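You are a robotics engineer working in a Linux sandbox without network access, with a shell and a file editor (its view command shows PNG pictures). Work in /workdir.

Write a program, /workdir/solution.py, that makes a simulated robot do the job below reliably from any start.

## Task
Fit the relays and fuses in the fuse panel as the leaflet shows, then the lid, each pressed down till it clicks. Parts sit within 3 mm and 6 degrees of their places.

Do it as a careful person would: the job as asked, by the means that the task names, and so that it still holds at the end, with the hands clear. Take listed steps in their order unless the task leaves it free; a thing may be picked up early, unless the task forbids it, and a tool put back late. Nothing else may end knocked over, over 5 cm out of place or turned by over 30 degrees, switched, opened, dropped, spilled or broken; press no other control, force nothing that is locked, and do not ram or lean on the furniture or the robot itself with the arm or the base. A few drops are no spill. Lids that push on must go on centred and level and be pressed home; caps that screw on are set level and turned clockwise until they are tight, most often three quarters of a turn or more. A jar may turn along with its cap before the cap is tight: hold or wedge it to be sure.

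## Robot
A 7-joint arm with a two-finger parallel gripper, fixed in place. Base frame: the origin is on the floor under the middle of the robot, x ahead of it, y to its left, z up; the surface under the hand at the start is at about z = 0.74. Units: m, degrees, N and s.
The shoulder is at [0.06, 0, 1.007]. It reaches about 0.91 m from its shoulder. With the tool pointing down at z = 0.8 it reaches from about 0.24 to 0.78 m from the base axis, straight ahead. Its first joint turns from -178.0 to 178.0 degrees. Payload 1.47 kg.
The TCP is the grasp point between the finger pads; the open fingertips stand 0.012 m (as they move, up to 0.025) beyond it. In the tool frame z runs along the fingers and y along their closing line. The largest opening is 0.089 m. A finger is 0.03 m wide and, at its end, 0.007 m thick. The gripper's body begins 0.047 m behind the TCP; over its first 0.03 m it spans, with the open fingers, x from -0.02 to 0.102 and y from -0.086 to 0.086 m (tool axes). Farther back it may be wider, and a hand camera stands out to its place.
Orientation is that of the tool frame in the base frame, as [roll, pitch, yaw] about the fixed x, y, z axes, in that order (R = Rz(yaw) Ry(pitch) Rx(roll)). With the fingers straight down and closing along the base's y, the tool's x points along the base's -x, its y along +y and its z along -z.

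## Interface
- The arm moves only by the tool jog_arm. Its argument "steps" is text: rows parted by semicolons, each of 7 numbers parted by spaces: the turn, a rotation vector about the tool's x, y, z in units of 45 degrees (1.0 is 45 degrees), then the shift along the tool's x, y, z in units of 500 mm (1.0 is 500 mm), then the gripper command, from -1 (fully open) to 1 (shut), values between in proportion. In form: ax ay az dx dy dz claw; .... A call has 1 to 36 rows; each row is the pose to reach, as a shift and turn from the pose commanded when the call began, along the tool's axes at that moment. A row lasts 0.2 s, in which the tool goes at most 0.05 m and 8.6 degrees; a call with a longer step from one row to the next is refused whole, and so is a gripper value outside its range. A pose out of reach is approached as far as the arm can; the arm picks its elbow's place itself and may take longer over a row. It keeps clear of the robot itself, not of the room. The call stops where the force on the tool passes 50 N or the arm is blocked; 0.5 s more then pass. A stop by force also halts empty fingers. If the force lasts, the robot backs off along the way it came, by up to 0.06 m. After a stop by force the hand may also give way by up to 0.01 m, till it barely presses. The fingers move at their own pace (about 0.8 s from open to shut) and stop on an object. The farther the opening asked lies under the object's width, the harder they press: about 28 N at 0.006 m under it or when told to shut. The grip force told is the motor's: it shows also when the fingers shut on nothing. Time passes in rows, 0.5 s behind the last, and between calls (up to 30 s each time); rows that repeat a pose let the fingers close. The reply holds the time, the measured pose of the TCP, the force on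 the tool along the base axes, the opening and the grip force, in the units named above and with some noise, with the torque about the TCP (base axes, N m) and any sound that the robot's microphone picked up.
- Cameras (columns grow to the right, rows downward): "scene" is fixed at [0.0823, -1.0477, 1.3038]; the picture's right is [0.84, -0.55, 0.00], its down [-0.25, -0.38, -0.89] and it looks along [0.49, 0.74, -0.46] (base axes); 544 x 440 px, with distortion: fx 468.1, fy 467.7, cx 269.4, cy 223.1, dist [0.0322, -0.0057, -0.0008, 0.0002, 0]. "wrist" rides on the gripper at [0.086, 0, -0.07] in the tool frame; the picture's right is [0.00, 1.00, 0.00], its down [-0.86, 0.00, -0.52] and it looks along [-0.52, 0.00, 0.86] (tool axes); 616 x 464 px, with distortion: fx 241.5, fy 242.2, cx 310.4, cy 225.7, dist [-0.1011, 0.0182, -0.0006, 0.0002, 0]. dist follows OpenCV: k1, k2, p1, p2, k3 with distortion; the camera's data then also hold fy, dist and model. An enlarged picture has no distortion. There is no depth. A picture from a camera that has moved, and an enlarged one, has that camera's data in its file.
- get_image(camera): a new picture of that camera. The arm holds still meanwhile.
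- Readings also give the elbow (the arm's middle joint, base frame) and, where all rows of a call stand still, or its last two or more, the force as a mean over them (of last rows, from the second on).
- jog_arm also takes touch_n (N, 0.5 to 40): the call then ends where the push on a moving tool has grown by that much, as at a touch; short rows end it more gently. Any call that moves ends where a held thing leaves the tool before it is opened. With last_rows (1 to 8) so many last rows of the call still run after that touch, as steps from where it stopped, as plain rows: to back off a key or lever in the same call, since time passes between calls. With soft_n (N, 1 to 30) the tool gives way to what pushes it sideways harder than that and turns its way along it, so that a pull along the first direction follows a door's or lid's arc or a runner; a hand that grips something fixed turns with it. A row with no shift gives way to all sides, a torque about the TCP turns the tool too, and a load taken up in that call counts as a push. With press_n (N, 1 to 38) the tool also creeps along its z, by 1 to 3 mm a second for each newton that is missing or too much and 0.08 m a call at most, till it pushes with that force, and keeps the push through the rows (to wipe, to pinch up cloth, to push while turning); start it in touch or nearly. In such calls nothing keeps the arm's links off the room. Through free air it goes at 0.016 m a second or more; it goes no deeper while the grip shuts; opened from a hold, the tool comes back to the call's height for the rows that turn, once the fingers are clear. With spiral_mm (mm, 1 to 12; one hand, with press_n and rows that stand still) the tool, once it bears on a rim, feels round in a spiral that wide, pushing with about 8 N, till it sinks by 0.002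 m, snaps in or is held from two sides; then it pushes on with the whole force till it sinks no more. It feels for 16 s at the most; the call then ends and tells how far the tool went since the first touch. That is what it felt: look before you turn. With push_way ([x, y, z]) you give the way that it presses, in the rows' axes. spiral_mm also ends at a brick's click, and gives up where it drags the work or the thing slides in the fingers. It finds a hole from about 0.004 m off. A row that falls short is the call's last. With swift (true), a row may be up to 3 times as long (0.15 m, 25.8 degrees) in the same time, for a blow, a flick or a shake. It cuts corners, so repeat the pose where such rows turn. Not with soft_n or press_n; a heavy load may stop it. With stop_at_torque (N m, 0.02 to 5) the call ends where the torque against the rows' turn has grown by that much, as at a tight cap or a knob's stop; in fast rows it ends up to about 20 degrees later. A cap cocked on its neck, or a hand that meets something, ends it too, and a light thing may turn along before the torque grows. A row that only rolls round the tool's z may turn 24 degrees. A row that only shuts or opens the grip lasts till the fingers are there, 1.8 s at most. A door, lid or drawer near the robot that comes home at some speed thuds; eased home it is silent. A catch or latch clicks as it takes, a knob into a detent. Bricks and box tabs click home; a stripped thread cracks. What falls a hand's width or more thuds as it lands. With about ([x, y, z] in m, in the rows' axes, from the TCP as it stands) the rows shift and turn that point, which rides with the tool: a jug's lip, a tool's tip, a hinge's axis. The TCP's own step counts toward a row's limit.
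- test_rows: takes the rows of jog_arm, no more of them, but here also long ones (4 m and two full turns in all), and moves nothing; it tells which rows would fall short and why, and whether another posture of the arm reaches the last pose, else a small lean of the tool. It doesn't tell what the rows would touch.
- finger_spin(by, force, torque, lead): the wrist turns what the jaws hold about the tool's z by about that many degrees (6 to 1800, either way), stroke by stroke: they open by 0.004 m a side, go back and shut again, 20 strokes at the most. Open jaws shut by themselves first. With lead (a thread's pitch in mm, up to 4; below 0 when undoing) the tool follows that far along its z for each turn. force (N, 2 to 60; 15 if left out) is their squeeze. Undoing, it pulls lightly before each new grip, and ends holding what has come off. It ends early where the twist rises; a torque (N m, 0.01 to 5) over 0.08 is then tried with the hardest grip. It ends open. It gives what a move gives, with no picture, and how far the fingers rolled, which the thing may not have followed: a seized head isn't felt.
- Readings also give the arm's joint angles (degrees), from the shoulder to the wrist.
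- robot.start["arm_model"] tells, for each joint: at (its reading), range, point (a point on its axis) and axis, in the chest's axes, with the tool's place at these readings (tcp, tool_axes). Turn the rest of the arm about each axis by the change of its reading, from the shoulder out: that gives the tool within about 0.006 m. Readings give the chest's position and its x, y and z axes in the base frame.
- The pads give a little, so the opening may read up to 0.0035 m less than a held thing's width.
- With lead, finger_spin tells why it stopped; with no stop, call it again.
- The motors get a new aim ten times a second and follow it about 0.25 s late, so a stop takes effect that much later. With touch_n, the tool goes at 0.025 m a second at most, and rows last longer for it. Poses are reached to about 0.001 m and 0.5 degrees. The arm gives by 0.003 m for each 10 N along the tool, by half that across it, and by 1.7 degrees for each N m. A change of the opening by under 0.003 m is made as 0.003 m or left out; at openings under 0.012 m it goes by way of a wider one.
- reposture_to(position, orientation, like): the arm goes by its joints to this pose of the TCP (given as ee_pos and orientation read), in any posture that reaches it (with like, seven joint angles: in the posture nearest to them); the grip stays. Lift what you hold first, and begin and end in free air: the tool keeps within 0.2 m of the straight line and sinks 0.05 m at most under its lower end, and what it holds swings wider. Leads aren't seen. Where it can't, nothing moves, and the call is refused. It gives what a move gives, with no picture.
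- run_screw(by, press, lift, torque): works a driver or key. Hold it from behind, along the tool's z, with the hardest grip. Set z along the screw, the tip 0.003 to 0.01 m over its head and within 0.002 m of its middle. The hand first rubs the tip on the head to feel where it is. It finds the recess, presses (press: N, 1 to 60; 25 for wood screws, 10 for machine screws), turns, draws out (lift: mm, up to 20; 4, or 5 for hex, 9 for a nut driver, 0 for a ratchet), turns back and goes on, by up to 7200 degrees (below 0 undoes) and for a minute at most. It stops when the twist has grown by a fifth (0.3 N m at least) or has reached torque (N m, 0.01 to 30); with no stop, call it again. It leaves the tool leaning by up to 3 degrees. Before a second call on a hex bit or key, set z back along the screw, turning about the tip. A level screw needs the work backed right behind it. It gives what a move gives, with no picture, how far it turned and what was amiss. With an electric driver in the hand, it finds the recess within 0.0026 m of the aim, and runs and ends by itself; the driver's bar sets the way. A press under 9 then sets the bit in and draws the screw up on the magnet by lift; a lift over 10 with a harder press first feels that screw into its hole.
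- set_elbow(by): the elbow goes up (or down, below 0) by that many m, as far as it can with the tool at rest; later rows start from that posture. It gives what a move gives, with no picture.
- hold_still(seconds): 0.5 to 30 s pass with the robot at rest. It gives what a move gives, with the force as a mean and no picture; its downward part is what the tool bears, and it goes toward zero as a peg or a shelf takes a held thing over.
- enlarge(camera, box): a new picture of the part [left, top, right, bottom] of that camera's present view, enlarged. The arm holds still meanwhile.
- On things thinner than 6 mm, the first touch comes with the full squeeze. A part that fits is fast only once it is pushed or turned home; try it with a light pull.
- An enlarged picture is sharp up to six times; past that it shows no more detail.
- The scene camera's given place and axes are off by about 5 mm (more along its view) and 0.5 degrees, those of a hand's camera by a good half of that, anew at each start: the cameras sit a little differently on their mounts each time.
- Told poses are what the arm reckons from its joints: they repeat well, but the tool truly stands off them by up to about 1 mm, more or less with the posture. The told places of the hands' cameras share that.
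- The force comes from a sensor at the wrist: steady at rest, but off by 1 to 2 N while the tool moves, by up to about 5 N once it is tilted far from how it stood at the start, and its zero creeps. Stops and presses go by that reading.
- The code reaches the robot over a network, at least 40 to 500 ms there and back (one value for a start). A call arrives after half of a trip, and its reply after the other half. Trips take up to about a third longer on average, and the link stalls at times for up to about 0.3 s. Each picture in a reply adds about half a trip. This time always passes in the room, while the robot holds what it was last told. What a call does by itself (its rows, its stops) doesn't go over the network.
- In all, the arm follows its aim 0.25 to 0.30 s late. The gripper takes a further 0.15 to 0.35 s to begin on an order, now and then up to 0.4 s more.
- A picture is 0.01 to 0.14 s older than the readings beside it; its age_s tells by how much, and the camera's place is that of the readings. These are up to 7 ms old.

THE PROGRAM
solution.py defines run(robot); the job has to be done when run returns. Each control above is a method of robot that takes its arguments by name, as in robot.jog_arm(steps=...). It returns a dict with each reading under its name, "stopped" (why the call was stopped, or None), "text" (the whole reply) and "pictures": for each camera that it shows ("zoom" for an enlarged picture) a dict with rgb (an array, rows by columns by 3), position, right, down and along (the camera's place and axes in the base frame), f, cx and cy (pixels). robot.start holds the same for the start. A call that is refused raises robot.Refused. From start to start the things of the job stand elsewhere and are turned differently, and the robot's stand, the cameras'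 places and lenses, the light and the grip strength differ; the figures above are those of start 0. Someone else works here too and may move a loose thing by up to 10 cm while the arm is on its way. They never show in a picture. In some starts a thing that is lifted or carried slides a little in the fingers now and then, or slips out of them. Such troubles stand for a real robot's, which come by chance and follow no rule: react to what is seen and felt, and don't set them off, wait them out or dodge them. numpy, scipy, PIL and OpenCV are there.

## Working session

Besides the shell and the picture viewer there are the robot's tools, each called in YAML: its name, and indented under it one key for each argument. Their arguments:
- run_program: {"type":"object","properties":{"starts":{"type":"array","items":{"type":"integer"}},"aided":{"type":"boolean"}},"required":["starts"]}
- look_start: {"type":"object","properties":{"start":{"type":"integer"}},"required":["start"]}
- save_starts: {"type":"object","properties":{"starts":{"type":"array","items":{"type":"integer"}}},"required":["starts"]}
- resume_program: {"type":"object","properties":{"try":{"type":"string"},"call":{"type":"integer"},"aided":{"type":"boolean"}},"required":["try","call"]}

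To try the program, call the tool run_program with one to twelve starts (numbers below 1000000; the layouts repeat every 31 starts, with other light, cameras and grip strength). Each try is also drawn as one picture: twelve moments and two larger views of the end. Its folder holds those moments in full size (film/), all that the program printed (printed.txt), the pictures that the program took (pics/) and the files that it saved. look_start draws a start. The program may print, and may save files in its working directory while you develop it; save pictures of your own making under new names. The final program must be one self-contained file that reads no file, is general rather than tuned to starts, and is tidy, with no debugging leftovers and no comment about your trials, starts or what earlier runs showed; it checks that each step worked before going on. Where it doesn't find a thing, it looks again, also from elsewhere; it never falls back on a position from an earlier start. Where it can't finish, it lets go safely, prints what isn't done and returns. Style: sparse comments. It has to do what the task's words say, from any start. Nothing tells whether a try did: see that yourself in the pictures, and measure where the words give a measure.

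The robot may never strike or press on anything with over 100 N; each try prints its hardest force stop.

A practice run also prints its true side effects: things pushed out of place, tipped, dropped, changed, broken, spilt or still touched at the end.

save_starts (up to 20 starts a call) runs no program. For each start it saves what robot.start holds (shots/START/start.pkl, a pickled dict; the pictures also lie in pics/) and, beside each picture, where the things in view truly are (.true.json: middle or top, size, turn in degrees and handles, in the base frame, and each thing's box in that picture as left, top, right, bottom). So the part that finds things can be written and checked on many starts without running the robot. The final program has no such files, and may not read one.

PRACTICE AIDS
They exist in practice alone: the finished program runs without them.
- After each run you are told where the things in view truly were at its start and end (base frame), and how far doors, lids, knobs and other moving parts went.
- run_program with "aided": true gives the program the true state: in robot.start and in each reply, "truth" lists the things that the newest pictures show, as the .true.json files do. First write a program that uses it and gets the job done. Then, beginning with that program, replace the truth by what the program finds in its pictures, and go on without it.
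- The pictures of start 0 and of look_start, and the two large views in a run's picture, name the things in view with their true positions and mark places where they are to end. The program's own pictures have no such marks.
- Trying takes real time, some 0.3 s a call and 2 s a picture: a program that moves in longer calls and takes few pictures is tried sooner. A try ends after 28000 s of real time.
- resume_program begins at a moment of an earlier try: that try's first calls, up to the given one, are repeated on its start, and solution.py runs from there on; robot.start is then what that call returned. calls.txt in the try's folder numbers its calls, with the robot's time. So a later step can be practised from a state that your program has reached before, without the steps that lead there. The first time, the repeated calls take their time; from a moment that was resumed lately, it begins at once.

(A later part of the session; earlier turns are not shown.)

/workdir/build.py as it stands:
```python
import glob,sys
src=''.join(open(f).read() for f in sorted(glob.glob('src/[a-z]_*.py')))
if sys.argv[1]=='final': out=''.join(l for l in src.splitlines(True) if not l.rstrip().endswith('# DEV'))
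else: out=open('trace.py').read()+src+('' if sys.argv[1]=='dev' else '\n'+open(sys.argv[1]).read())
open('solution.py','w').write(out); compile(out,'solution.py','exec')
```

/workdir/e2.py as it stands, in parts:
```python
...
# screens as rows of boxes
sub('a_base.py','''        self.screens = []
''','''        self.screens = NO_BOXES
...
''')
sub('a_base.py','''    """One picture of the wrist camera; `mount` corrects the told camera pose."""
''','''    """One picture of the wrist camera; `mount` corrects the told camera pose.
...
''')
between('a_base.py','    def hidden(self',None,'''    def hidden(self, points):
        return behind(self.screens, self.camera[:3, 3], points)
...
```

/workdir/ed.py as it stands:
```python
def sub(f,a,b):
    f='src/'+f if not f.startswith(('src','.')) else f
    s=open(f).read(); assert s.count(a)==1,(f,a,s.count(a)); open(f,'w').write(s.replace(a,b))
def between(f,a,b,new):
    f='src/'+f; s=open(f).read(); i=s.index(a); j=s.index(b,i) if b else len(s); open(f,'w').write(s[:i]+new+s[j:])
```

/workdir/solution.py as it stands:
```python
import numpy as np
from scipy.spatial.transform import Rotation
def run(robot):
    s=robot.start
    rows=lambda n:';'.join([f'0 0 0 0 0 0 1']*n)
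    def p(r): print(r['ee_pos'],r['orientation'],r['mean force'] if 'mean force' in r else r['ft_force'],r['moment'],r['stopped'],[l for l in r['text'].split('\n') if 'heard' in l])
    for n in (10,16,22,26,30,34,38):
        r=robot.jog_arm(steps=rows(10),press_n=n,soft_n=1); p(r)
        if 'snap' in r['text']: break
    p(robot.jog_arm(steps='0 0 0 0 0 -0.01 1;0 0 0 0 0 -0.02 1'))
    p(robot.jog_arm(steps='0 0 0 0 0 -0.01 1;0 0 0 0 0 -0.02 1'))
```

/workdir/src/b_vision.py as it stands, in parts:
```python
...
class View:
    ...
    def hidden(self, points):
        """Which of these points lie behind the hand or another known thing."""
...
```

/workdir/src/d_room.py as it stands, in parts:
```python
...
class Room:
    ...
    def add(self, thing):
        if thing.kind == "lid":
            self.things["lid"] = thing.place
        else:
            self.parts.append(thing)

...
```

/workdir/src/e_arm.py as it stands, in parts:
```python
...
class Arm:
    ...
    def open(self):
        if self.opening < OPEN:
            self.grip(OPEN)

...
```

```bash
cd /workdir && cat src/i_plans.py src/j_hands.py
```

```text
# ---------------------------------------------------------------- planning

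TILT = -23.0
RELEASE = 8 * MM


class Grip:
    """Where the tool goes to take a thing, how wide that is there, and how far the fingers open."""

    def __init__(self, tool, span, opening, widest=None):
        self.tool, self.span, self.opening, self.widest = tool, span, opening, widest or span

    @property
    def depth(self):
        """The height of the fingertips' lowest edge once they have closed."""
        return lowest(boxes(self.tool, hand_ranges(self.span)[:2])).min()


def edge_pose(edge, yaw, lean, span):
    """The tool pose at which the fingertips' lowest edge stands at a point."""
    return tool_down(edge, yaw, lean) @ shift(15 * MM if lean > 0 else -15 * MM, 0, -fingertip(span))


def centred_pose(spot, yaw, lean, span):
    """The tool pose at which the pads close on what lies on a spot."""
    back = 15 * MM * (1 - abs(lean) / 45) * abs(1 - abs(lean) / 45) * (1 if lean > 0 else -1)
    return edge_pose(spot - back * turn(EZ, yaw)[:3, 0], yaw, lean, span)


def tilted_grips(part):
    """Slanting grips on a lying part that let the hand stand it up, as (cost, grip)."""
    axis, span = part.place[:3, 2], 2 * part.half[0]
    edge = np.r_[(part.place[:3, 3] + axis * (25 if part.fuse else 21) * MM)[:2], part.level]
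    tool = edge_pose(edge, heading(axis), TILT, span)
    return [(0.2 * (14 - extra) + 0.3 * abs(aside), Grip(tool @ shift(y=aside * MM), span, span + extra * MM))
            for extra, aside in ((14, 0), (10, 0), (7, 0), (11, 2), (11, -2), (14, 4), (14, -4))]


def top_grips(part):
    """Grips from above on a standing part, closing along its slots, as (cost, grip)."""
    span = 27 * MM if part.kind == "flasher" else 2 * part.half[0]
    spot = part.place[:3, 3] + (8 * MM + fingertip(span)) * EZ
    yaws = [heading(part.place[:3, 1]) + half for half in (0, 180)]
    return [(0.02 * abs(wrap(yaw - heading(spot) + 45)) + 0.3 * (12 - extra),
             Grip(tool_down(spot, yaw), span, span + extra * MM)) for yaw in yaws for extra in (12, 7)]


def any_grips(part):
    """All grips by which a part may be carried, as (cost, grip)."""
    corners = apply(part.place, part.corners)
    found = []
    for axis, span in enumerate((*2 * part.half, part.height + part.blade)):
        if abs(part.place[2, axis]) > 0.6:
            continue
        for side, skew in itertools.product((90, -90), (0, 12, -12, 24, -24, 36, -36)):
            yaw = heading(part.place[:3, axis]) + side + skew
            ahead, across = turn(EZ, yaw)[:3, :2].T
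            extent = corners @ across
            middle = part.middle + across * ((extent.max() + extent.min()) / 2 - part.middle @ across)
            for lean, along, (extra, aside), up in itertools.product(
                    (0, 15, 30, 45, 57, -20, -40), (0, 5, -5, 10, -10), ((14, 0), (7, 0), (12, 3), (12, -3)),
                    (0, 3) if part.fuse else (0, 7, 13)):
                if part.fuse and (axis == 2 and (lean or up or along) or abs(lean) > 20 and abs(along) > 5):
                    continue
                spot = np.r_[(middle + MM * (along * ahead + aside * across))[:2], part.level + up * MM]
                cost = 0.25 * abs(skew) + 0.04 * abs(lean) + 0.3 * (abs(along) + abs(aside)) + 0.2 * (14 - extra)
                cost += up * (1.0 if part.fuse else 0.15) + 2 * (axis == 2) + 0.005 * abs(wrap(yaw - heading(spot)))
                widest = np.ptp(extent)
                found.append((cost, Grip(centred_pose(spot, yaw, lean, span), span, widest + extra * MM, widest)))
    return found


def lid_grips(place):
    found = []
    for lean, quarter in itertools.product(range(0, 61, 6), range(4)):
        span = (60 if quarter % 2 == 0 else 14) * MM
        yaw = heading(place[:3, 0]) + 90 * quarter
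        tool = centred_pose(apply(place, (0, 0, 60 * MM)), yaw, lean, span)
        found.append((0.1 * lean + 2 * (span > 0.03), Grip(tool, span, span + 20 * MM)))
    return found


class Planner:
    """Chooses grips and places that the arm reaches without touching anything else."""

    def __init__(self, arm, room):
        self.arm, self.room = arm, room

    def reaches(self, tool, obstacles, load=None, spare=7):
        top = self.arm.posture(lifted(tool, load), obstacles, spare)
        low = None if top is None else self.arm.kinematics.solve(tool, top)
        return (low is not None and self.arm.kinematics.room(low) > spare
                and self.arm.arm_clearance(low, obstacles) > 5 * MM)

    def choose(self, grips, thing, least=1.0 * MM, then=lambda grip: True):
        """The cheapest grip that has room, is in reach and leads on; or None."""
        obstacles = self.room.boxes(thing, thing.kind)
        queue = [(cost, k, False) for k, (cost, _) in enumerate(grips)]
        heapq.heapify(queue)
        verdicts = {}
        while queue:
            cost, k, measured = heapq.heappop(queue)
            grip = grips[k][1]
            key = grip.tool[:3, :3].round(3).tobytes()
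            if not verdicts.get(key, True):
                continue
            if not measured:
                free = min(clearance(grip.tool, width, obstacles) for width in (grip.opening, grip.span))
                if free >= least:
                    heapq.heappush(queue, (cost + 2 * max(5 - free / MM, 0), k, True))
            elif self.reaches(grip.tool, obstacles) and then(grip):
                return grip
            else:
                verdicts[key] = False
        return None

    def free_spots(self, part):
        """Places before the panel with room round them, the best first."""
        obstacles = self.room.boxes(part)
        ticks = itertools.product(np.arange(-0.28, -0.1, 0.025), np.arange(-0.5, 0.51, 0.025), [-DECK_HEIGHT])
        spots = apply(self.room.things["panel"], list(ticks))
        probes = np.c_[spots, np.tile(np.r_[MM, MM, 0.03, np.eye(3).ravel()], (len(spots), 1))]
        free = separation(probes, obstacles, 0.1)
        radius = np.linalg.norm(spots[:, :2], axis=1)
        cost = -np.minimum(free, 0.085) + 0.3 * np.abs(radius - 0.5) + 0.03 * np.linalg.norm(spots - part.place[:3, 3], axis=1)
        chosen = []
        for k in np.argsort(cost):
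            if free[k] > 0.035 and all(np.linalg.norm(spots[k] - other) > 0.045 for other in chosen):
                chosen.append(spots[k])
        return chosen[:12]

    def place_for(self, part, held, width, places, grips, support=None):
        """The first of these poses at which a held part can be let go and taken again by one of `grips`."""
        obstacles = self.room.boxes(part, support)
        others = self.room.small_boxes(part)
        for free, spare in ((8 * MM, 15), (3 * MM, 7)):
            for place in places:
                tool = place @ inverse(held)
                if (min(clearance(tool, width + RELEASE, obstacles), separation(boxes(place, part.ranges), others).min()) > free
                        and self.reaches(tool, obstacles, (held, part.ranges), spare)
                        and self.choose(grips(Part(part.kind, place)), part, free)):
                    return place
        return None

    def stand(self, part, held, width):
        """Where to stand a held part: a fuse in a slot of its rack, a relay on its blades."""
        if part.fuse:
            rack = self.room.things["fuse rack"]
            places = [rack @ RACK_SLOTS[k] @ half for k in (2, 1, 3, 6, 7, 0, 4, 5, 8) for half in (np.eye(4), HALF_TURN)]
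            places.sort(key=lambda place: (place @ inverse(held))[1, 2] < 0)
            return self.place_for(part, held, width, places, top_grips, "fuse rack")
        pointing = heading(held[2, :3])
        places = [shift(*spot[:2], TABLE + part.blade) @ turn(EZ, heading(spot) + swing - pointing)
                  for spot in self.free_spots(part) for swing in (75, -75, 100, -100, 50, -50)]
        return self.place_for(part, held, width, places, top_grips)

    def berth(self, part, held, width):
        """Where to lay a held part so that it can be stood up afterwards."""
        rolls = []
        for roll in range(0, 360, 180 if part.fuse else 90):
            tool = part.laid((0, 0), 0, roll) @ inverse(held)
            if abs(tool[2, 1]) < 0.4 and tool[2, 2] < -0.45 and tool[2, 0] > -0.75:
                rolls.append((tool[2, 2], roll))
        if not rolls:
            return None
        places = [part.laid(spot, heading(spot) + swing, min(rolls)[1])
                  for spot in self.free_spots(part) for swing in (45, -45, 80, -80, 0, 110, -110)]
        return self.place_for(part, held, width, places, tilted_grips)

    def socket(self, socket, thing, held, width):
        """The way round in which a held thing goes into a socket of the panel, or None."""
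        obstacles = self.room.boxes(thing.kind)
        options = []
        for place in (self.room.things["panel"] @ socket @ half for half in (np.eye(4), HALF_TURN)):
            tool = place @ shift(z=thing.seat) @ inverse(held)
            if clearance(tool, width + RELEASE, obstacles) > 0 and self.reaches(tool, obstacles, (held, thing.ranges)):
                before = apply(tool, (0.03, 0, 0))[:2]
                hidden = any(np.linalg.norm(part.place[:2, 3] - before) < 0.015 for part in self.room.seated)
                options.append((self.arm.strain(lifted(tool, (held, thing.ranges))) + 3 * hidden, place))
        return min(options, key=lambda option: option[0])[1] if options else None

    def anywhere(self, thing, held, width):
        """A free place for a thing however it is held, or None."""
        obstacles = self.room.boxes()
        poise = self.arm.tool @ held if thing.kind == "lid" else tool_down((0, 0, 0), 0) @ held
        for spot, swing in itertools.product(self.free_spots(thing), range(0, 360, 45)):
            place = shift(*spot[:2]) @ turn(EZ, swing) @ shift(*-poise[:3, 3]) @ poise
            body = np.r_[boxes(place @ inverse(held), hand_ranges(width)), boxes(place, thing.ranges)]
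            place = shift(z=TABLE - lowest(body).min()) @ place
            tool, load = place @ inverse(held), (held, thing.ranges)
            if clearance(tool, width + RELEASE, obstacles, load) > 8 * MM and self.reaches(tool, obstacles, load):
                return place
        return None

    def grip_for(self, part):
        """The grip for a thing's next move and what to do by it: seat, stand or lay; or None."""
        def has(target):
            return lambda grip: target(part, inverse(grip.tool) @ part.place, grip.widest) is not None

        if part.kind == "lid":
            grip = self.choose(lid_grips(part.place), part, then=has(lambda *load: self.socket(np.eye(4), *load)))
            return grip and (grip, "seat")
        if part.upright:
            grip = self.choose(top_grips(part), part)
            if grip:
                return grip, "seat"
        if part.lying:
            grip = self.choose(tilted_grips(part), part, 2 * MM, has(self.stand))
            if grip:
                return grip, "stand"
        grip = self.choose(any_grips(part), part, then=has(self.berth))
        return grip and (grip, "lay")


# ---------------------------------------------------------------- handling

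PINCH = 8 * MM
HOVER = 3 * MM
SPIRALS = (2.5, 3.5, 4.5)


def clamped(thing, held):
    """A thing's pose in the tool frame once the pads have squared and centred it."""
    axis = held[:3, np.abs(held[1, :3]).argmax()]
    pivot = apply(held, thing.pivot)
    square = np.cross(axis * np.sign(axis[1]), EY)
    square = unit(square) * np.arcsin(np.linalg.norm(square))
    return shift(y=-pivot[1]) @ about(pivot, pose(matrix=rotation(square))) @ held


class Hands:
    """The steps that take a thing, turn it, set it in and press it home."""

    def __init__(self, arm, room, eyes, planner):
        self.arm, self.room, self.eyes, self.planner = arm, room, eyes, planner
        self.thing = self.held = None

    def hold(self, thing, held):
        self.thing, self.held = thing, held
        self.arm.load = thing and (held, thing.ranges)

    def check_hold(self):
        if not self.arm.gripping:
            raise Failed(f"the {self.thing.name} has slipped out")

    def take(self, thing, grip):
        """Looks once more from just above the thing, grips it and lifts it a little."""
        arm = self.arm
        arm.opening = grip.opening
        arm.travel(arm.lifted(shift(z=40 * MM) @ grip.tool))
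        before = thing.place
        self.eyes.recheck(thing)
        tool = thing.place @ inverse(before) @ grip.tool
        if grip.depth > thing.floor + MM:
            arm.descend(tool)
            arm.settle(tool)
        else:
            arm.descend(shift(z=4 * MM) @ tool)
            arm.settle(shift(z=4 * MM) @ tool)
            growth = (fingertip(grip.span) - fingertip(grip.opening)) * -tool[2, 2]
            arm.feel((0, 0, -8 * MM - growth))
            trace("floor", (arm.tool[2, 3] - tool[2, 3] + growth) * 1e3)  # DEV
            arm.rise(growth + 0.5 * MM)
        arm.grip(grip.span - PINCH)
        trace("took", thing.name, arm.width * 1e3, arm.squeeze, show(inverse(tool) @ arm.tool))  # DEV
        if not (arm.gripping and grip.span - 3.5 * MM < arm.width < grip.widest + 2 * MM):
            self.let_go(grip.opening)
            raise Failed(f"the {thing.name} was not gripped")
        held = inverse(arm.tool) @ thing.place
        self.hold(thing, clamped(thing, held) if arm.width < grip.span + 2 * MM else held)
        self.room.remove(thing)
        arm.rise(18 * MM, 4 * MM)
        self.check_hold()

    def let_go(self, opening):
        self.arm.grip(min(opening, OPEN))
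        self.hold(None, None)
        self.arm.move(self.arm.lifted(shift(z=20 * MM) @ self.arm.tool), 0.015, rest=0)

    def release(self):
        thing = self.thing
        thing.place = self.arm.tool @ self.held
        self.let_go(self.arm.width + RELEASE)
        self.room.add(thing)

    def sight(self):
        """The line of sight to the held thing, in the tool frame."""
        return unit(self.held[:3, 3] - (CAMERA @ self.arm.mount)[:3, 3])

    def inspect(self):
        """A picture of the held thing, from which its pose in the fingers is found anew.

        A part's distance from the camera hardly shows, so that is left as it is.
        """
        arm, thing = self.arm, self.thing
        self.check_hold()
        view = self.eyes.zoom(apply(arm.tool @ self.held, (0, 0, 5 * MM)), thing.radius)
        tool = view.told @ inverse(CAMERA)
        across = np.cross(EY, self.sight())
        frame = pose(apply(self.held, thing.pivot), np.array([unit(across), EY, np.cross(unit(across), EY)]).T)
        spin = 2 if thing.kind == "flasher" else 0.2

        def guess(angle):
            held = about(frame[:3, 3], turn(EY, angle)) @ self.held
            score, place = sweep(view, thing.shape, tool @ held, (tool[:3, :3] @ frame[:3, 0], 0.15 * tool[:3, 1]), 7, 0.7)
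            return score, inverse(tool) @ place

        def refine(held, depth, tilt):
            def moved(x):
                return frame @ twist(x) @ inverse(frame) @ held @ turn(EZ, x[6])

            fit = Fit(lambda x: [(view, thing.shape, tool @ moved(x))], (0.001, 0.0003, depth, 0.005, tilt, 0.005, spin),
                      reaches=(1.2, 0.8, 0.6, 0.4, 0.4))
            return fit, moved(fit.x)

        fit, held = refine(self.held, *((0.002, 0.02) if thing.kind == "lid" else (1e-6, 1e-5)))
        fits = [(fit, held)]  # DEV
        if fit.support < 0.8:
            guesses = [guess(0)] + sorted(map(guess, range(-24, 25, 3)), key=lambda found: -found[0])[:3]
            others = [refine(place, 0.002, 0.03) for _, place in guesses]
            fits += others  # DEV
            other, place = max(others, key=lambda found: found[0].support + 0.02 * (found is others[0]))
            if other.support > max(fit.support + 0.12, 0.7) and other.evidence > fit.evidence:
                fit, held = other, place
        trace("inspect", [(round(f.support, 2), round(f.evidence)) for f, _ in fits], show(inverse(self.held) @ held), truly(tool @ held, thing))  # DEV
        keep("inhand", view, (thing.kind, tool @ held), prior=tool @ self.held, truth=truth_now(), width=arm.width)  # DEV
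        if fit.support > 0.5:
            self.hold(thing, held)
        view.screens += [(tool @ self.held, solid) for solid in thing.shape]
        return view

    def carry(self, find_place):
        """Carries the held thing over the first place that the arm gets to; gives that place."""
        for _ in range(4):
            place = find_place(self.thing, self.held, self.arm.width)
            if place is None:
                break
            try:
                self.arm.travel(self.arm.lifted(place @ inverse(self.held)))
                return place
            except Failed:
                self.check_hold()
        raise Failed(f"there is no place for the {self.thing.name}")

    def aim(self, place, offset, fixture=None):
        """Brings the held thing to an offset from a place, looking at both; gives the place as it is seen."""
        arm = self.arm
        for _ in range(4):
            view = self.inspect()
            seen = self.eyes.drift(view, fixture) @ place if fixture else place
            goal = seen @ shift(*offset) @ inverse(self.held)
            distance, angle = gap(arm.tool, goal)
            trace("aim", show(inverse(seen) @ arm.tool @ self.held))  # DEV
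            if clearance(goal, arm.width, self.room.boxes()) <= 0:
                raise Failed(f"the {self.thing.name} sits askew in the fingers")
            if distance > 6 * MM:
                arm.descend(goal)
            else:
                arm.settle(goal)
            if distance < 3 * MM and angle < 2:
                break
        return seen

    def height_over(self, place):
        return (inverse(place) @ self.arm.tool @ self.held)[2, 3]

    def enter(self, place, fixture, rest, deep):
        """Lowers the held thing, which would `rest` at that height on top, and feels it in till it is `deep`.

        Gives the place as it was seen, and the force that is read when the thing is free.
        """
        arm, thing = self.arm, self.thing
        for width in SPIRALS:
            seen = self.aim(place, (0, 0, rest + HOVER), fixture)
            arm.pause()
            arm.clicked, zero = False, arm.force
            arm.feel((0, 0, thing.seat - rest - HOVER - 2 * MM))
            self.check_hold()
            touch = height = self.height_over(seen)
            trace("touch", show(inverse(seen) @ arm.tool @ self.held))  # DEV
            while height > deep and not arm.clicked:
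                arm.spiral(width, 4 if fixture == "fuse rack" else 9)
                self.check_hold()
                before, height = height, self.height_over(seen)
                trace("spiral", show(inverse(seen) @ arm.tool @ self.held), arm.force - zero)  # DEV
                if before - height < 1.5 * MM:
                    break
            if arm.clicked or height < deep or fixture == "panel" and touch - height > 2.5 * MM:
                return seen, zero
            arm.rise(HOVER + max(rest - height, 0), 0.01)
        raise Misfit(f"the {thing.name} does not go in")

    def press_on(self, place, height):
        """Presses with the shut fingers on the top of a thing that stands at a place; gives the top's height."""
        arm = self.arm
        tools = [tool_down(apply(place, (0, 0, height + fingertip(0) + 12 * MM)), heading(place[:3, 1]) + half)
                 for half in (0, 180)]
        tools.sort(key=lambda tool: gap(tool, arm.tool)[1])
        arm.opening = 0
        arm.travel(next((tool for tool in tools if self.planner.reaches(tool, self.room.boxes())), tools[0]))
        arm.pause()
        zero = arm.force
        if arm.feel((0, 0, -16 * MM)):
            arm.press(41, zero)
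        top = arm.tool[2, 3] - fingertip(0) - place[2, 3]
        trace("pressed on", (top - height) * 1e3, arm.force - zero)  # DEV
        arm.ease(10 * MM)
        arm.move(arm.lifted(arm.tool), 0.015, rest=0)
        return top

    def lay(self):
        """Lays the held part where it can be stood up."""
        arm, part = self.arm, self.thing
        place = self.carry(self.planner.berth)
        arm.descend(shift(z=14 * MM) @ place @ inverse(self.held))
        arm.feel((0, 0, -20 * MM))
        self.check_hold()
        self.release()
        self.eyes.review(part)

    def stand(self):
        """Stands the held part up: a fuse in a slot of its rack, a relay on its blades."""
        arm, part = self.arm, self.thing
        place = self.carry(self.planner.stand)
        if part.fuse:
            place, _ = self.enter(place, "fuse rack", part.blade, 7 * MM)
        else:
            self.aim(place, (0, 0, HOVER))
            arm.feel((0, 0, -HOVER - 4 * MM))
            trace("stood", show(inverse(place) @ arm.tool @ self.held))  # DEV
            self.check_hold()
            place = shift(*(arm.tool @ self.held - place)[:2, 3]) @ place
        self.release()
        part.place = place

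    def seat(self, socket):
        """Sets the held thing into its socket and presses it till it clicks."""
        arm, thing = self.arm, self.thing
        place = self.carry(lambda *load: self.planner.socket(socket, *load))
        if thing.kind == "lid":
            place, _ = self.enter(place, None, 0, -11 * MM)
        else:
            place, zero = self.enter(place, "panel", thing.blade, 4.5 * MM)
            arm.press(27, zero, arm.tool[2, 3] - self.height_over(place) - 3 * MM)
            trace("pushed", arm.clicked, show(inverse(place) @ arm.tool @ self.held), arm.force - zero)  # DEV
            arm.ease()
        place = place @ shift(z=thing.seat)
        height = self.height_over(place)
        self.release()
        if not arm.clicked or abs(height) > 2 * MM:
            height = self.press_on(place, thing.height) - thing.height
        trace("seat", thing.name, arm.clicked, height * 1e3)  # DEV
        if not arm.clicked or abs(height) > 2 * MM:
            raise Failed(f"the {thing.name} did not click")
        thing.place = place

    def put_down(self):
        """Sets whatever is held down on a free spot."""
        arm, thing = self.arm, self.thing
        for _ in range(6):
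            if not arm.gripping:
                break
            try:
                place = self.carry(self.planner.anywhere)
                arm.descend(shift(z=20 * MM) @ place @ inverse(self.held))
                arm.feel((0, 0, -40 * MM))
                return self.release()
            except Failed:
                continue
        if arm.gripping:
            arm.feel((0, 0, TABLE - arm.tool[2, 3]), step=5 * MM)
        self.release()
```

```bash
cd /workdir && cat src/z_job.py; cat dev.py lg.sh t13.py t8.py; nproc; ls runs
```

```text
# --------------------------------------------------------------------- job

ACTIONS = ("seat", "stand", "lay")


class Job:
    def __init__(self, robot):
        self.room = Room()
        self.arm = Arm(robot, self.room)
        self.eyes = Eyes(self.arm, self.room)
        self.planner = Planner(self.arm, self.room)
        self.hands = Hands(self.arm, self.room, self.eyes, self.planner)
        self.todo = STEPS + [("lid", 0)]
        self.thing = None

    def plan(self, kind):
        """The next move toward seating a thing of this kind: the thing, the grip and the action."""
        if kind == "lid":
            lid = Lid(self.room.things["lid"])
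            things = [lid]
        else:
            things = [part for part in self.room.parts if part.kind == kind]
        if not things:
            raise Failed(f"no {name_of(kind)} is to be seen")
        plans = [(thing, *plan) for thing in things for plan in [self.planner.grip_for(thing)] if plan]
        if not plans:
            raise Failed(f"the {name_of(kind)} cannot be gripped")
        return min(plans, key=lambda plan: ACTIONS.index(plan[2]))

    def advance(self, kind, index):
        """Makes one move; tells whether the thing is seated by it."""
        self.thing = None
        self.thing, grip, action = self.plan(kind)
        trace("PLAN", kind, action, show(self.thing.place), "grip", show(grip.tool), grip.span, grip.opening)  # DEV
        self.hands.take(self.thing, grip)
        if action == "seat":
            self.hands.seat(self.thing.sockets[index])
            self.room.remove(self.thing)
            self.room.seated.append(self.thing)
        elif action == "stand":
            self.hands.stand()
        else:
            self.hands.lay()
        return action == "seat"

    def recover(self, trouble, thorough):
        """Frees the hand and finds out where things are now."""
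        arm, thing = self.arm, self.thing
        arm.ease()
        if self.hands.thing:
            self.hands.put_down()
            if isinstance(trouble, Misfit) and thing.upright and thing.sockets is RELAY_SOCKETS:
                thing.place = thing.place @ turn(EZ, 90)
        if thing is None or not self.eyes.review(thing) or thorough:
            self.eyes.search()

    def fit(self, kind, index):
        self.arm.unreached.clear()
        troubles = []
        for _ in range(16):
            try:
                if self.advance(kind, index):
                    return
            except Failed as trouble:
                trace("TROUBLE", trouble)  # DEV
                print("trouble:", kind, trouble)  # DEV
                troubles.append(trouble)
                if len(troubles) == 8:
                    break
                self.recover(trouble, len(troubles) % 2 == 0)
        raise troubles[-1] if troubles else Failed(f"the {name_of(kind)} does not come upright")

    def work(self):
        self.eyes.survey()
        while self.todo:
            self.fit(*self.todo[0])
            self.todo.pop(0)

    def withdraw(self):
        if self.hands.thing:
            self.hands.put_down()
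        self.arm.move(shift(z=0.08) @ self.arm.lifted(self.arm.tool))


def run(robot):
    robot = counted(robot)  # DEV
    job = Job(robot)
    try:
        job.work()
    except (Failed, robot.Refused) as trouble:
        print(f"Stopped: {trouble}. Not fitted: {', '.join(name_of(kind) for kind, _ in job.todo)}.")
    job.withdraw()
    trace("END", job.todo)  # DEV
import os; os.environ["OPENBLAS_NUM_THREADS"]="1"
import pickle,cv2,numpy as np,glob

def P(run,n): return pickle.load(open(f'{glob.glob(f"runs/{run}*")[0]}/{n}.pkl','rb'))
def L(run,n): return cv2.cvtColor(list(P(run,n)['pictures'].values())[0]['rgb'],cv2.COLOR_RGB2BGR)
import glob as _g
for _f in sorted(_g.glob('/workdir/src/[a-y]_*.py')): exec(compile(open(_f).read(),_f,'exec'))
def V(run,n,mount=None): return View(list(P(run,n)['pictures'].values())[0],np.eye(4) if mount is None else mount)
def draw(view,items,sc=1,img=None):
    im=cv2.cvtColor(view.rgb.astype(np.uint8),cv2.COLOR_RGB2BGR) if img is None else img
    if sc!=1: im=cv2.resize(im,None,fx=sc,fy=sc,interpolation=cv2.INTER_CUBIC)
    for shape,T in items:
        o=Outline(view,shape,T)
        for p in o.pixels: cv2.circle(im,tuple(np.round(((p+.5)*sc-.5)*16).astype(int)),14,(255,0,255),-1,cv2.LINE_AA,4)
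    return im
def rect(view,T,xr,yr,z,res=0.2):
    xs=np.arange(xr[1],xr[0],-res); ys=np.arange(yr[1],yr[0],-res)
    G=np.stack(np.broadcast_arrays(xs[:,None],ys[None,:],z),-1)*MM
    return view.colours(view.project(apply(T,G)))
def tri(obs):
    A=[];b=[]
    for v,px in obs:
        c=v.camera[:3,3]; d=unit(v.on_plane([px],0.5)[0]-c); M=np.eye(3)-np.outer(d,d); A.append(M); b.append(M@c)
    return np.linalg.lstsq(np.vstack(A),np.concatenate(b),rcond=None)[0]
def load(f):
    d,Ts=pickle.load(open(f,'rb')); v=View.__new__(View); v.__dict__.update(d); v.cache={}; return v,Ts
np.set_printoptions(precision=2,suppress=True,linewidth=200)
def show(D): return np.r_[D[:3,3]*1e3,np.degrees(rotvec(D[:3,:3]))]
def bgr(v,gamma=1): return cv2.cvtColor(np.clip((v.rgb/255.)**gamma*255,0,255).astype(np.uint8),cv2.COLOR_RGB2BGR)
def wire(v,im,T,ranges,col=(0,255,0)):
    c=np.array(list(itertools.product(*ranges)))*MM; p=v.project(apply(T,c))
    for i in range(8):
        for j in range(i):
            if bin(i^j).count('1')==1: cv2.line(im,tuple(np.round(p[i]).astype(int)),tuple(np.round(p[j]).astype(int)),col,1,cv2.LINE_AA)
M0=twist(np.r_[np.array([2.65,2.72,-1.75])*MM,np.radians([-.2,-.03,-.55])])
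def crop(v,im,P,half,sc):
    c=((v.project(np.array(P))+.5)*sc).astype(int); h=half
    im=cv2.copyMakeBorder(im,h,h,h,h,cv2.BORDER_CONSTANT); return im[c[1]:c[1]+2*h,c[0]:c[0]+2*h]
def hits(v,S,T,im,sc):
    o=Outline(v,S,T); off,st=o.find_edges(v,.4)
    for p,d,s,k,n in zip(o.pixels,off,st,o.scale,o.across):
        ok=abs(d)/k<.25+.6/k
        col=(0,255,0) if ok and s>3 else (255,128,0) if s>3 else (0,0,255)
        cv2.circle(im,tuple(np.round(((p+.5)*sc-.5)*16).astype(int)),22,col,-1,cv2.LINE_AA,4)
    return im
def big(v,sc,g=.7): return cv2.resize(bgr(v,g),None,fx=sc,fy=sc,interpolation=cv2.INTER_CUBIC)
def trace(*a): pass
def keep(*a,**k): pass
def trace_reply(*a): pass
def K(run,pat):
    out=[]
    for f in sorted(glob.glob(f'runs/{run}{"" if "start" in run else "*"}/k*{pat}*.pkl')):
        d,items,data=pickle.load(open(f,'rb')); v=View.__new__(View); v.__dict__.update(d)
        v.rgb=cv2.imdecode(d['rgb'],1).astype(np.float32); v.screens=[(T,Block(*r,step=50)) for T,r in d['screens']]; v.name=f; out.append((v,items,data))
    return out
def shape_of(n): return LID if n=='lid' else SHAPES[n] if n in SHAPES else globals()[n]
def over(v,items,sc=1,g=.7):
    im=big(v,sc,g)
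    for n,T in items: hits(v,shape_of(n),T,im,sc)
    cv2.putText(im,v.name.split('/')[-1][1:-4],(3,14),0,.5,(255,255,255),1); return im
def sheet(ims,cols,out='v/a.png',w=None):
    h=max(i.shape[0] for i in ims); W=max(i.shape[1] for i in ims)
    ims=[cv2.copyMakeBorder(i,0,h-i.shape[0],0,W-i.shape[1],cv2.BORDER_CONSTANT) for i in ims]
    ims+= [0*ims[0]]*(-len(ims)%cols)
    im=np.vstack([np.hstack(ims[k:k+cols]) for k in range(0,len(ims),cols)])
    if w: im=cv2.resize(im,None,fx=w/im.shape[1],fy=w/im.shape[1],interpolation=cv2.INTER_AREA)
    cv2.imwrite(out,im)
def truth_now(): return None
def truly(*a): return ''
#!/bin/bash
# lg.sh RUN [from to]: log without reply lines, or reply lines in a call range
f=$(ls -d runs/$1* | head -1)/log.txt
if [ -z "$2" ]; then grep -v '^\[[0-9]*\]     \[' $f | sed 's/np.float64//g' | cut -c1-170
else awk -F'[][]' -v a=$2 -v b=$3 '$2>=a && $2<=b' $f | sed 's/np.float64//g; s/the force on the tool changed by.*/TOUCH/' | cut -c1-150; fi
from dev import *
import sys
run=sys.argv[1]; a,b=map(int,sys.argv[2:4]); pat=sys.argv[4]
ims=[over(v,it,1) for v,it,d in K(run,pat) if a<=int(v.name.split('/k')[1][:4])<=b]
sheet(ims,int(sys.argv[5]) if len(sys.argv)>5 else 3,w=min(1850,616*len(ims)))
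from dev import *
from tr import truth
import time,sys
from multiprocessing import Pool
class Rb: pass
Pn=pickle.load(open('panels.pkl','rb')); R=pickle.load(open('rooms14.pkl','rb'))
def room_of(s,flip=0):
    room=Room(); T=truth(s)
    x,y=Pn[s][:2,3]; y={9:0,15:.05,18:.05,26:-.05}.get(s,round(y/.05)*.05); x=.655 if x>.635 else .605
    P=R[s][1]['panel'] if s in R else shift(x,y,.775)
    room.things={'panel':P,'fuse rack':P@shift(-.0192,.2706,-.019),'relay rack':P@shift(-.0743,-.3198,-.019),'leaflet':R[s][1]['leaflet'] if s in R else P@shift(.215,0,-.035)@turn(EY,-63)}
    for t in T:
        k=t['name'].split()[0]; c=np.array(t['centre'])
        if k=='panel': room.things['lid']=shift(c[0],c[1],TABLE)@turn(EZ,t['yaw']+90); continue
        p=Part(k,None)
        if abs(t['tilt']-90)<30:
            yaw=t['yaw']+180*flip; d=.00625 if p.fuse else .0055
            p.place=p.laid(c+d*turn(EZ,yaw)[:3,0],yaw)
        else:
            p.place=shift(c[0],c[1],t['foot_top_z'][0]+p.blade)@turn(EZ,t['yaw']+(90 if p.fuse else 0))
        room.parts.append(p)
    return room
def arm_of(s,room):
    rb=Rb(); rb.start=pickle.load(open(f'shots/{s}/start.pkl','rb')); return Arm(rb,room)
def job(a):
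    s,flip=a; room=room_of(s,flip); arm=arm_of(s,room); pl=Planner(arm,room); out=[]
    for p in room.parts:
        t=time.time(); g=pl.grip_for(p); dt=time.time()-t
        out.append((p.kind,p.middle,g and g[1],dt,g and g[0]))
    t=time.time(); g=pl.grip_for(Lid(room.things['lid'])); out.append(('lid',room.things['lid'][:3,3],g and 'lid',time.time()-t,g))
    return s,flip,out
if __name__=='__main__':
    S=[int(a) for a in sys.argv[1:]] or range(31)
    with Pool(os.cpu_count()) as P_:
        for s,flip,out in P_.imap(job,[(s,f) for s in S for f in (0,1)]):
            print(s,flip,''.join((o[2] or '!')[0].upper() if o[2]!='stand' else '.' for o in out),'t%.1f max%.1f'%(sum(o[3] for o in out),max(o[3] for o in out)),[(o[0],(o[1][:2]*1e3).round().tolist()) for o in out if not o[2]])
2
002_start1
004_start0
005_start0
006_start0
007_start0
008_start0
009_start0
010_start0
011_start0
012_start0
013_start0
014_start2
014_start21
014_start23
014_start24
014_start7
014_start8
015_start0
015_start21
015_start23
016_start0
017_start0
018_start0
019_start0
020_start0
021_start0
022_start1
022_start2
022_start3
022_start4
023_start4
```

```bash
cd /workdir && diff -r src old/src_022 && python3 - <<'E'
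s=open('e2.py').read()
s=s.replace("sub('a_base.py','''        self.screens = []","sub('b_vision.py','''        self.screens = []")
s=s.replace("sub('a_base.py','''    \"\"\"One picture","sub('b_vision.py','''    \"\"\"One picture")
s=s.replace("between('a_base.py','    def hidden(self',None,","between('b_vision.py','    def hidden(self','\\n\\n# ------------------------------------------------------------------ shapes',")
open('e2.py','w').write(s)
E
grep -n "camera$" src/a_base.py src/b_vision.py; python3 e2.py && python3 build.py dev && python3 -m pyflakes solution.py 2>&1 | head; diff old/src_022/j_hands.py src/j_hands.py | head -150
```

```text
src/b_vision.py:3:# ------------------------------------------------------------------ camera
src/b_vision.py:49:        camera = self.camera
python3.13: No module named pyflakes
117c117
<         view.screens += [(tool @ self.held, solid) for solid in thing.shape]
---
>         view.screen(boxes(tool @ self.held, thing.ranges))
158c158
<         Gives the place as it was seen, and the force that is read when the thing is free.
---
>         Gives the place as it was seen.
163,164c163
<             arm.pause()
<             arm.clicked, zero = False, arm.force
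---
>             arm.clicked = False
170c169
<                 arm.spiral(width, 4 if fixture == "fuse rack" else 9)
---
>                 arm.bear(4 if fixture == "fuse rack" else 9, 3, spiral_mm=width)
173c172
<                 trace("spiral", show(inverse(seen) @ arm.tool @ self.held), arm.force - zero)  # DEV
---
>                 trace("spiral", show(inverse(seen) @ arm.tool @ self.held), arm.force)  # DEV
177c176
<                 return seen, zero
---
>                 return seen
189,190d187
<         arm.pause()
<         zero = arm.force
192c189
<             arm.press(41, zero)
---
>             arm.press((12, 18, 24, 28, 32, 35, 38, 45))
194,195c191,192
<         trace("pressed on", (top - height) * 1e3, arm.force - zero)  # DEV
<         arm.ease(10 * MM)
---
>         trace("pressed on", (top - height) * 1e3, arm.force)  # DEV
>         arm.rise(8 * MM, 4 * MM)
214c211
<             place, _ = self.enter(place, "fuse rack", part.blade, 7 * MM)
---
>             place = self.enter(place, "fuse rack", part.blade, 7 * MM)
229c226
<             place, _ = self.enter(place, None, 0, -11 * MM)
---
>             place = self.enter(place, None, 0, -11 * MM)
231,234c228,230
<             place, zero = self.enter(place, "panel", thing.blade, 4.5 * MM)
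<             arm.press(27, zero, arm.tool[2, 3] - self.height_over(place) - 3 * MM)
<             trace("pushed", arm.clicked, show(inverse(place) @ arm.tool @ self.held), arm.force - zero)  # DEV
<             arm.ease()
---
>             place = self.enter(place, "panel", thing.blade, 4.5 * MM)
>             arm.press((14, 19, 23, 26))
>             trace("pushed", arm.clicked, show(inverse(place) @ arm.tool @ self.held), arm.force)  # DEV
238,239c234,236
<         if not arm.clicked or abs(height) > 2 * MM:
<             height = self.press_on(place, thing.height) - thing.height
---
>         for _ in range(2):
>             if not arm.clicked or height > 1.5 * MM:
>                 height = self.press_on(place, thing.height) - thing.height
241,242d237
<         if not arm.clicked or abs(height) > 2 * MM:
<             raise Failed(f"the {thing.name} did not click")
243a239,243
>         if not arm.clicked or height > 1.5 * MM:
>             thing.place = place @ shift(z=height + 1.5 * MM)
>             self.room.remove(thing)
>             self.room.add(thing)
>             raise Proud(f"the {thing.name} did not click")
```

```bash
cd /workdir
python3 - <<'E'
import re,ast,builtins
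src=open('solution.py').read()
t=ast.parse(src)
defined=set(dir(builtins))
for n in ast.walk(t):
    if isinstance(n,(ast.FunctionDef,ast.ClassDef)): defined.add(n.name)
    if isinstance(n,ast.Name) and isinstance(n.ctx,ast.Store): defined.add(n.id)
    if isinstance(n,ast.arg): defined.add(n.arg)
    if isinstance(n,(ast.Import,ast.ImportFrom)):
        for a in n.names: defined.add((a.asname or a.name).split('.')[0])
    if isinstance(n,ast.ExceptHandler) and n.name: defined.add(n.name)
print({n.id for n in ast.walk(t) if isinstance(n,ast.Name) and n.id not in defined})
E
cat > lint.py <<'E'
import ast,builtins,collections
src=open('solution.py').read()
t=ast.parse(src)
defined=set(dir(builtins)); attrs=set()
for n in ast.walk(t):
    if isinstance(n,(ast.FunctionDef,ast.ClassDef)): defined.add(n.name); attrs.add(n.name)
    if isinstance(n,ast.Name) and isinstance(n.ctx,ast.Store): defined.add(n.id); attrs.add(n.id)
    if isinstance(n,ast.Attribute) and isinstance(n.ctx,ast.Store): attrs.add(n.attr)
    if isinstance(n,ast.arg): defined.add(n.arg)
    if isinstance(n,(ast.Import,ast.ImportFrom)):
        for a in n.names: defined.add((a.asname or a.name).split('.')[0])
    if isinstance(n,ast.ExceptHandler) and n.name: defined.add(n.name)
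print('undefined',{n.id for n in ast.walk(t) if isinstance(n,ast.Name) and n.id not in defined})
own={'self','arm','room','eyes','hands','planner','thing','part','view','grip','fit','job'}
print('attrs',{n.attr for n in ast.walk(t) if isinstance(n,ast.Attribute) and n.attr not in attrs and ((isinstance(n.value,ast.Name) and n.value.id in own) or (isinstance(n.value,ast.Attribute) and n.value.attr in own))})
used=collections.Counter([n.id for n in ast.walk(t) if isinstance(n,ast.Name) and isinstance(n.ctx,ast.Load)]+[n.attr for n in ast.walk(t) if isinstance(n,ast.Attribute) and isinstance(n.ctx,ast.Load)])
print('unused',[a for a in attrs if not used[a] and a not in('_','__init__','run')])
E
python3 lint.py
```

```text
set()
undefined set()
attrs {'__dict__'}
unused ['__getattr__', 'shares', 'on_plane', 'RIM_HEIGHT', 'holds', 'over', 'error']
```

run_program:
  starts: [4,5]
  aided: true

```text
start 4: the program ran to its end; ended at 1988 s after 843 calls; force stops 0; side effects: none; picture: runs/024_start4/film.png
truly, at the start (base frame, m): blue sixty amp fuse middle [0.449, 0.09, 0.744], turned -64.0 degrees; yellow twenty amp fuse middle [0.669, 0.447, 0.744], turned -172.0 degrees; orange forty amp fuse middle [0.74, 0.285, 0.744], turned 5.0 degrees; green thirty amp fuse middle [0.499, -0.01, 0.744], turned 65.0 degrees; yellow twenty amp fuse middle [0.701, 0.175, 0.744], turned 90.0 degrees; red fifty amp fuse middle [0.401, 0.268, 0.744], turned 78.0 degrees; green thirty amp fuse middle [0.551, 0.467, 0.744], turned 108.0 degrees; yellow twenty amp fuse middle [0.511, 0.181, 0.744], turned -157.0 degrees; orange forty amp fuse middle [0.6, 0.202, 0.747], turned 98.0 degrees; black relay middle [0.612, -0.531, 0.754], turned -175.0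 degrees; white relay middle [0.378, -0.339, 0.754], turned 91.0 degrees; black relay middle [0.678, -0.126, 0.754], turned 47.0 degrees; purple relay middle [0.429, -0.265, 0.754], turned 159.0 degrees; flasher relay middle [0.47, -0.092, 0.754], turned 175.0 degrees; panel lid middle [0.658, -0.323, 0.777], turned 87.0 degrees
truly, at the end (base frame, m): blue sixty amp fuse middle [0.581, 0.138, 0.779], turned -90.0 degrees; yellow twenty amp fuse middle [0.58, 0.116, 0.78], turned -90.0 degrees; orange forty amp fuse middle [0.581, 0.094, 0.779], turned -90.0 degrees; green thirty amp fuse middle [0.581, 0.006, 0.779], turned -90.0 degrees; yellow twenty amp fuse middle [0.581, 0.05, 0.779], turned -90.0 degrees; red fifty amp fuse middle [0.581, 0.028, 0.779], turned -90.0 degrees; green thirty amp fuse middle [0.581, 0.072, 0.779], turned -90.0 degrees; yellow twenty amp fuse middle [0.582, -0.016, 0.779], turned -90.0 degrees; orange forty amp fuse middle [0.581, -0.038, 0.779], turned -90.0 degrees; black relay middle [0.632, 0.05, 0.782], turned -90.0 degrees; white relay middle [0.632, 0.091, 0.782], turned -90.0 degrees; black relay middle [0.632, 0.132, 0.782], turned 90.0 degrees; purple relay middle [0.632, 0.009, 0.783], turned 90.0 degrees; flasher relay middle [0.632, -0.032, 0.785], turned 90.0 degrees; panel lid middle [0.605, 0.05, 0.797], turned 90.0 degrees; leaflet middle [0.892, 0.027, 0.873], turned -81.0 degrees
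trouble: orange the orange fuse is not where it was
trouble: orange the orange fuse is not where it was
trouble: orange the orange fuse is not where it was
trouble: orange the orange fuse is not where it was

start 5: the program ran to its end; ended at 2052 s after 875 calls; force stops 0; side effects: none; picture: runs/024_start5/film.png
truly, at the start (base frame, m): blue sixty amp fuse middle [0.424, 0.147, 0.744], turned 5.0 degrees; yellow twenty amp fuse middle [0.718, -0.015, 0.744], turned 67.0 degrees; orange forty amp fuse middle [0.616, 0.232, 0.744], turned -43.0 degrees; green thirty amp fuse middle [0.434, -0.067, 0.744], turned 115.0 degrees; yellow twenty amp fuse middle [0.751, -0.225, 0.744], turned -71.0 degrees; red fifty amp fuse middle [0.504, -0.131, 0.744], turned 102.0 degrees; green thirty amp fuse middle [0.705, 0.157, 0.744], turned -78.0 degrees; yellow twenty amp fuse middle [0.469, -0.002, 0.744], turned 174.0 degrees; orange forty amp fuse middle [0.744, -0.089, 0.744], turned 155.0 degrees; black relay middle [0.443, -0.203, 0.754], turned 130.0 degrees; white relay middle [0.467, -0.279, 0.754], turned 117.0 degrees; black relay middle [0.451, -0.38, 0.754], turned -34.0 degrees; purple relay middle [0.625, -0.422, 0.754], turned -18.0 degrees; flasher relay middle [0.385, -0.714, 0.754], turned -18.0 degrees; panel lid middle [0.674, -0.582, 0.777], turned -77.0 degrees
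truly, at the end (base frame, m): blue sixty amp fuse middle [0.58, -0.162, 0.779], turned -90.0 degrees; yellow twenty amp fuse middle [0.581, -0.184, 0.779], turned -90.0 degrees; orange forty amp fuse middle [0.581, -0.206, 0.779], turned -90.0 degrees; green thirty amp fuse middle [0.581, -0.294, 0.779], turned -90.0 degrees; yellow twenty amp fuse middle [0.581, -0.316, 0.779], turned -90.0 degrees; red fifty amp fuse middle [0.582, -0.272, 0.779], turned -90.0 degrees; green thirty amp fuse middle [0.582, -0.228, 0.779], turned -90.0 degrees; yellow twenty amp fuse middle [0.581, -0.25, 0.78], turned -90.0 degrees; orange forty amp fuse middle [0.581, -0.338, 0.779], turned -90.0 degrees; black relay middle [0.633, -0.168, 0.782], turned -90.0 degrees; white relay middle [0.632, -0.209, 0.782], turned -90.0 degrees; black relay middle [0.633, -0.25, 0.782], turned -90.0 degrees; purple relay middle [0.633, -0.291, 0.782], turned -90.0 degrees; flasher relay middle [0.632, -0.332, 0.785], turned -90.0 degrees; panel lid middle [0.605, -0.25, 0.797], turned -90.0 degrees; leaflet middle [0.913, -0.147, 0.873], turned -93.0 degrees
trouble: black no black relay is to be seen
```

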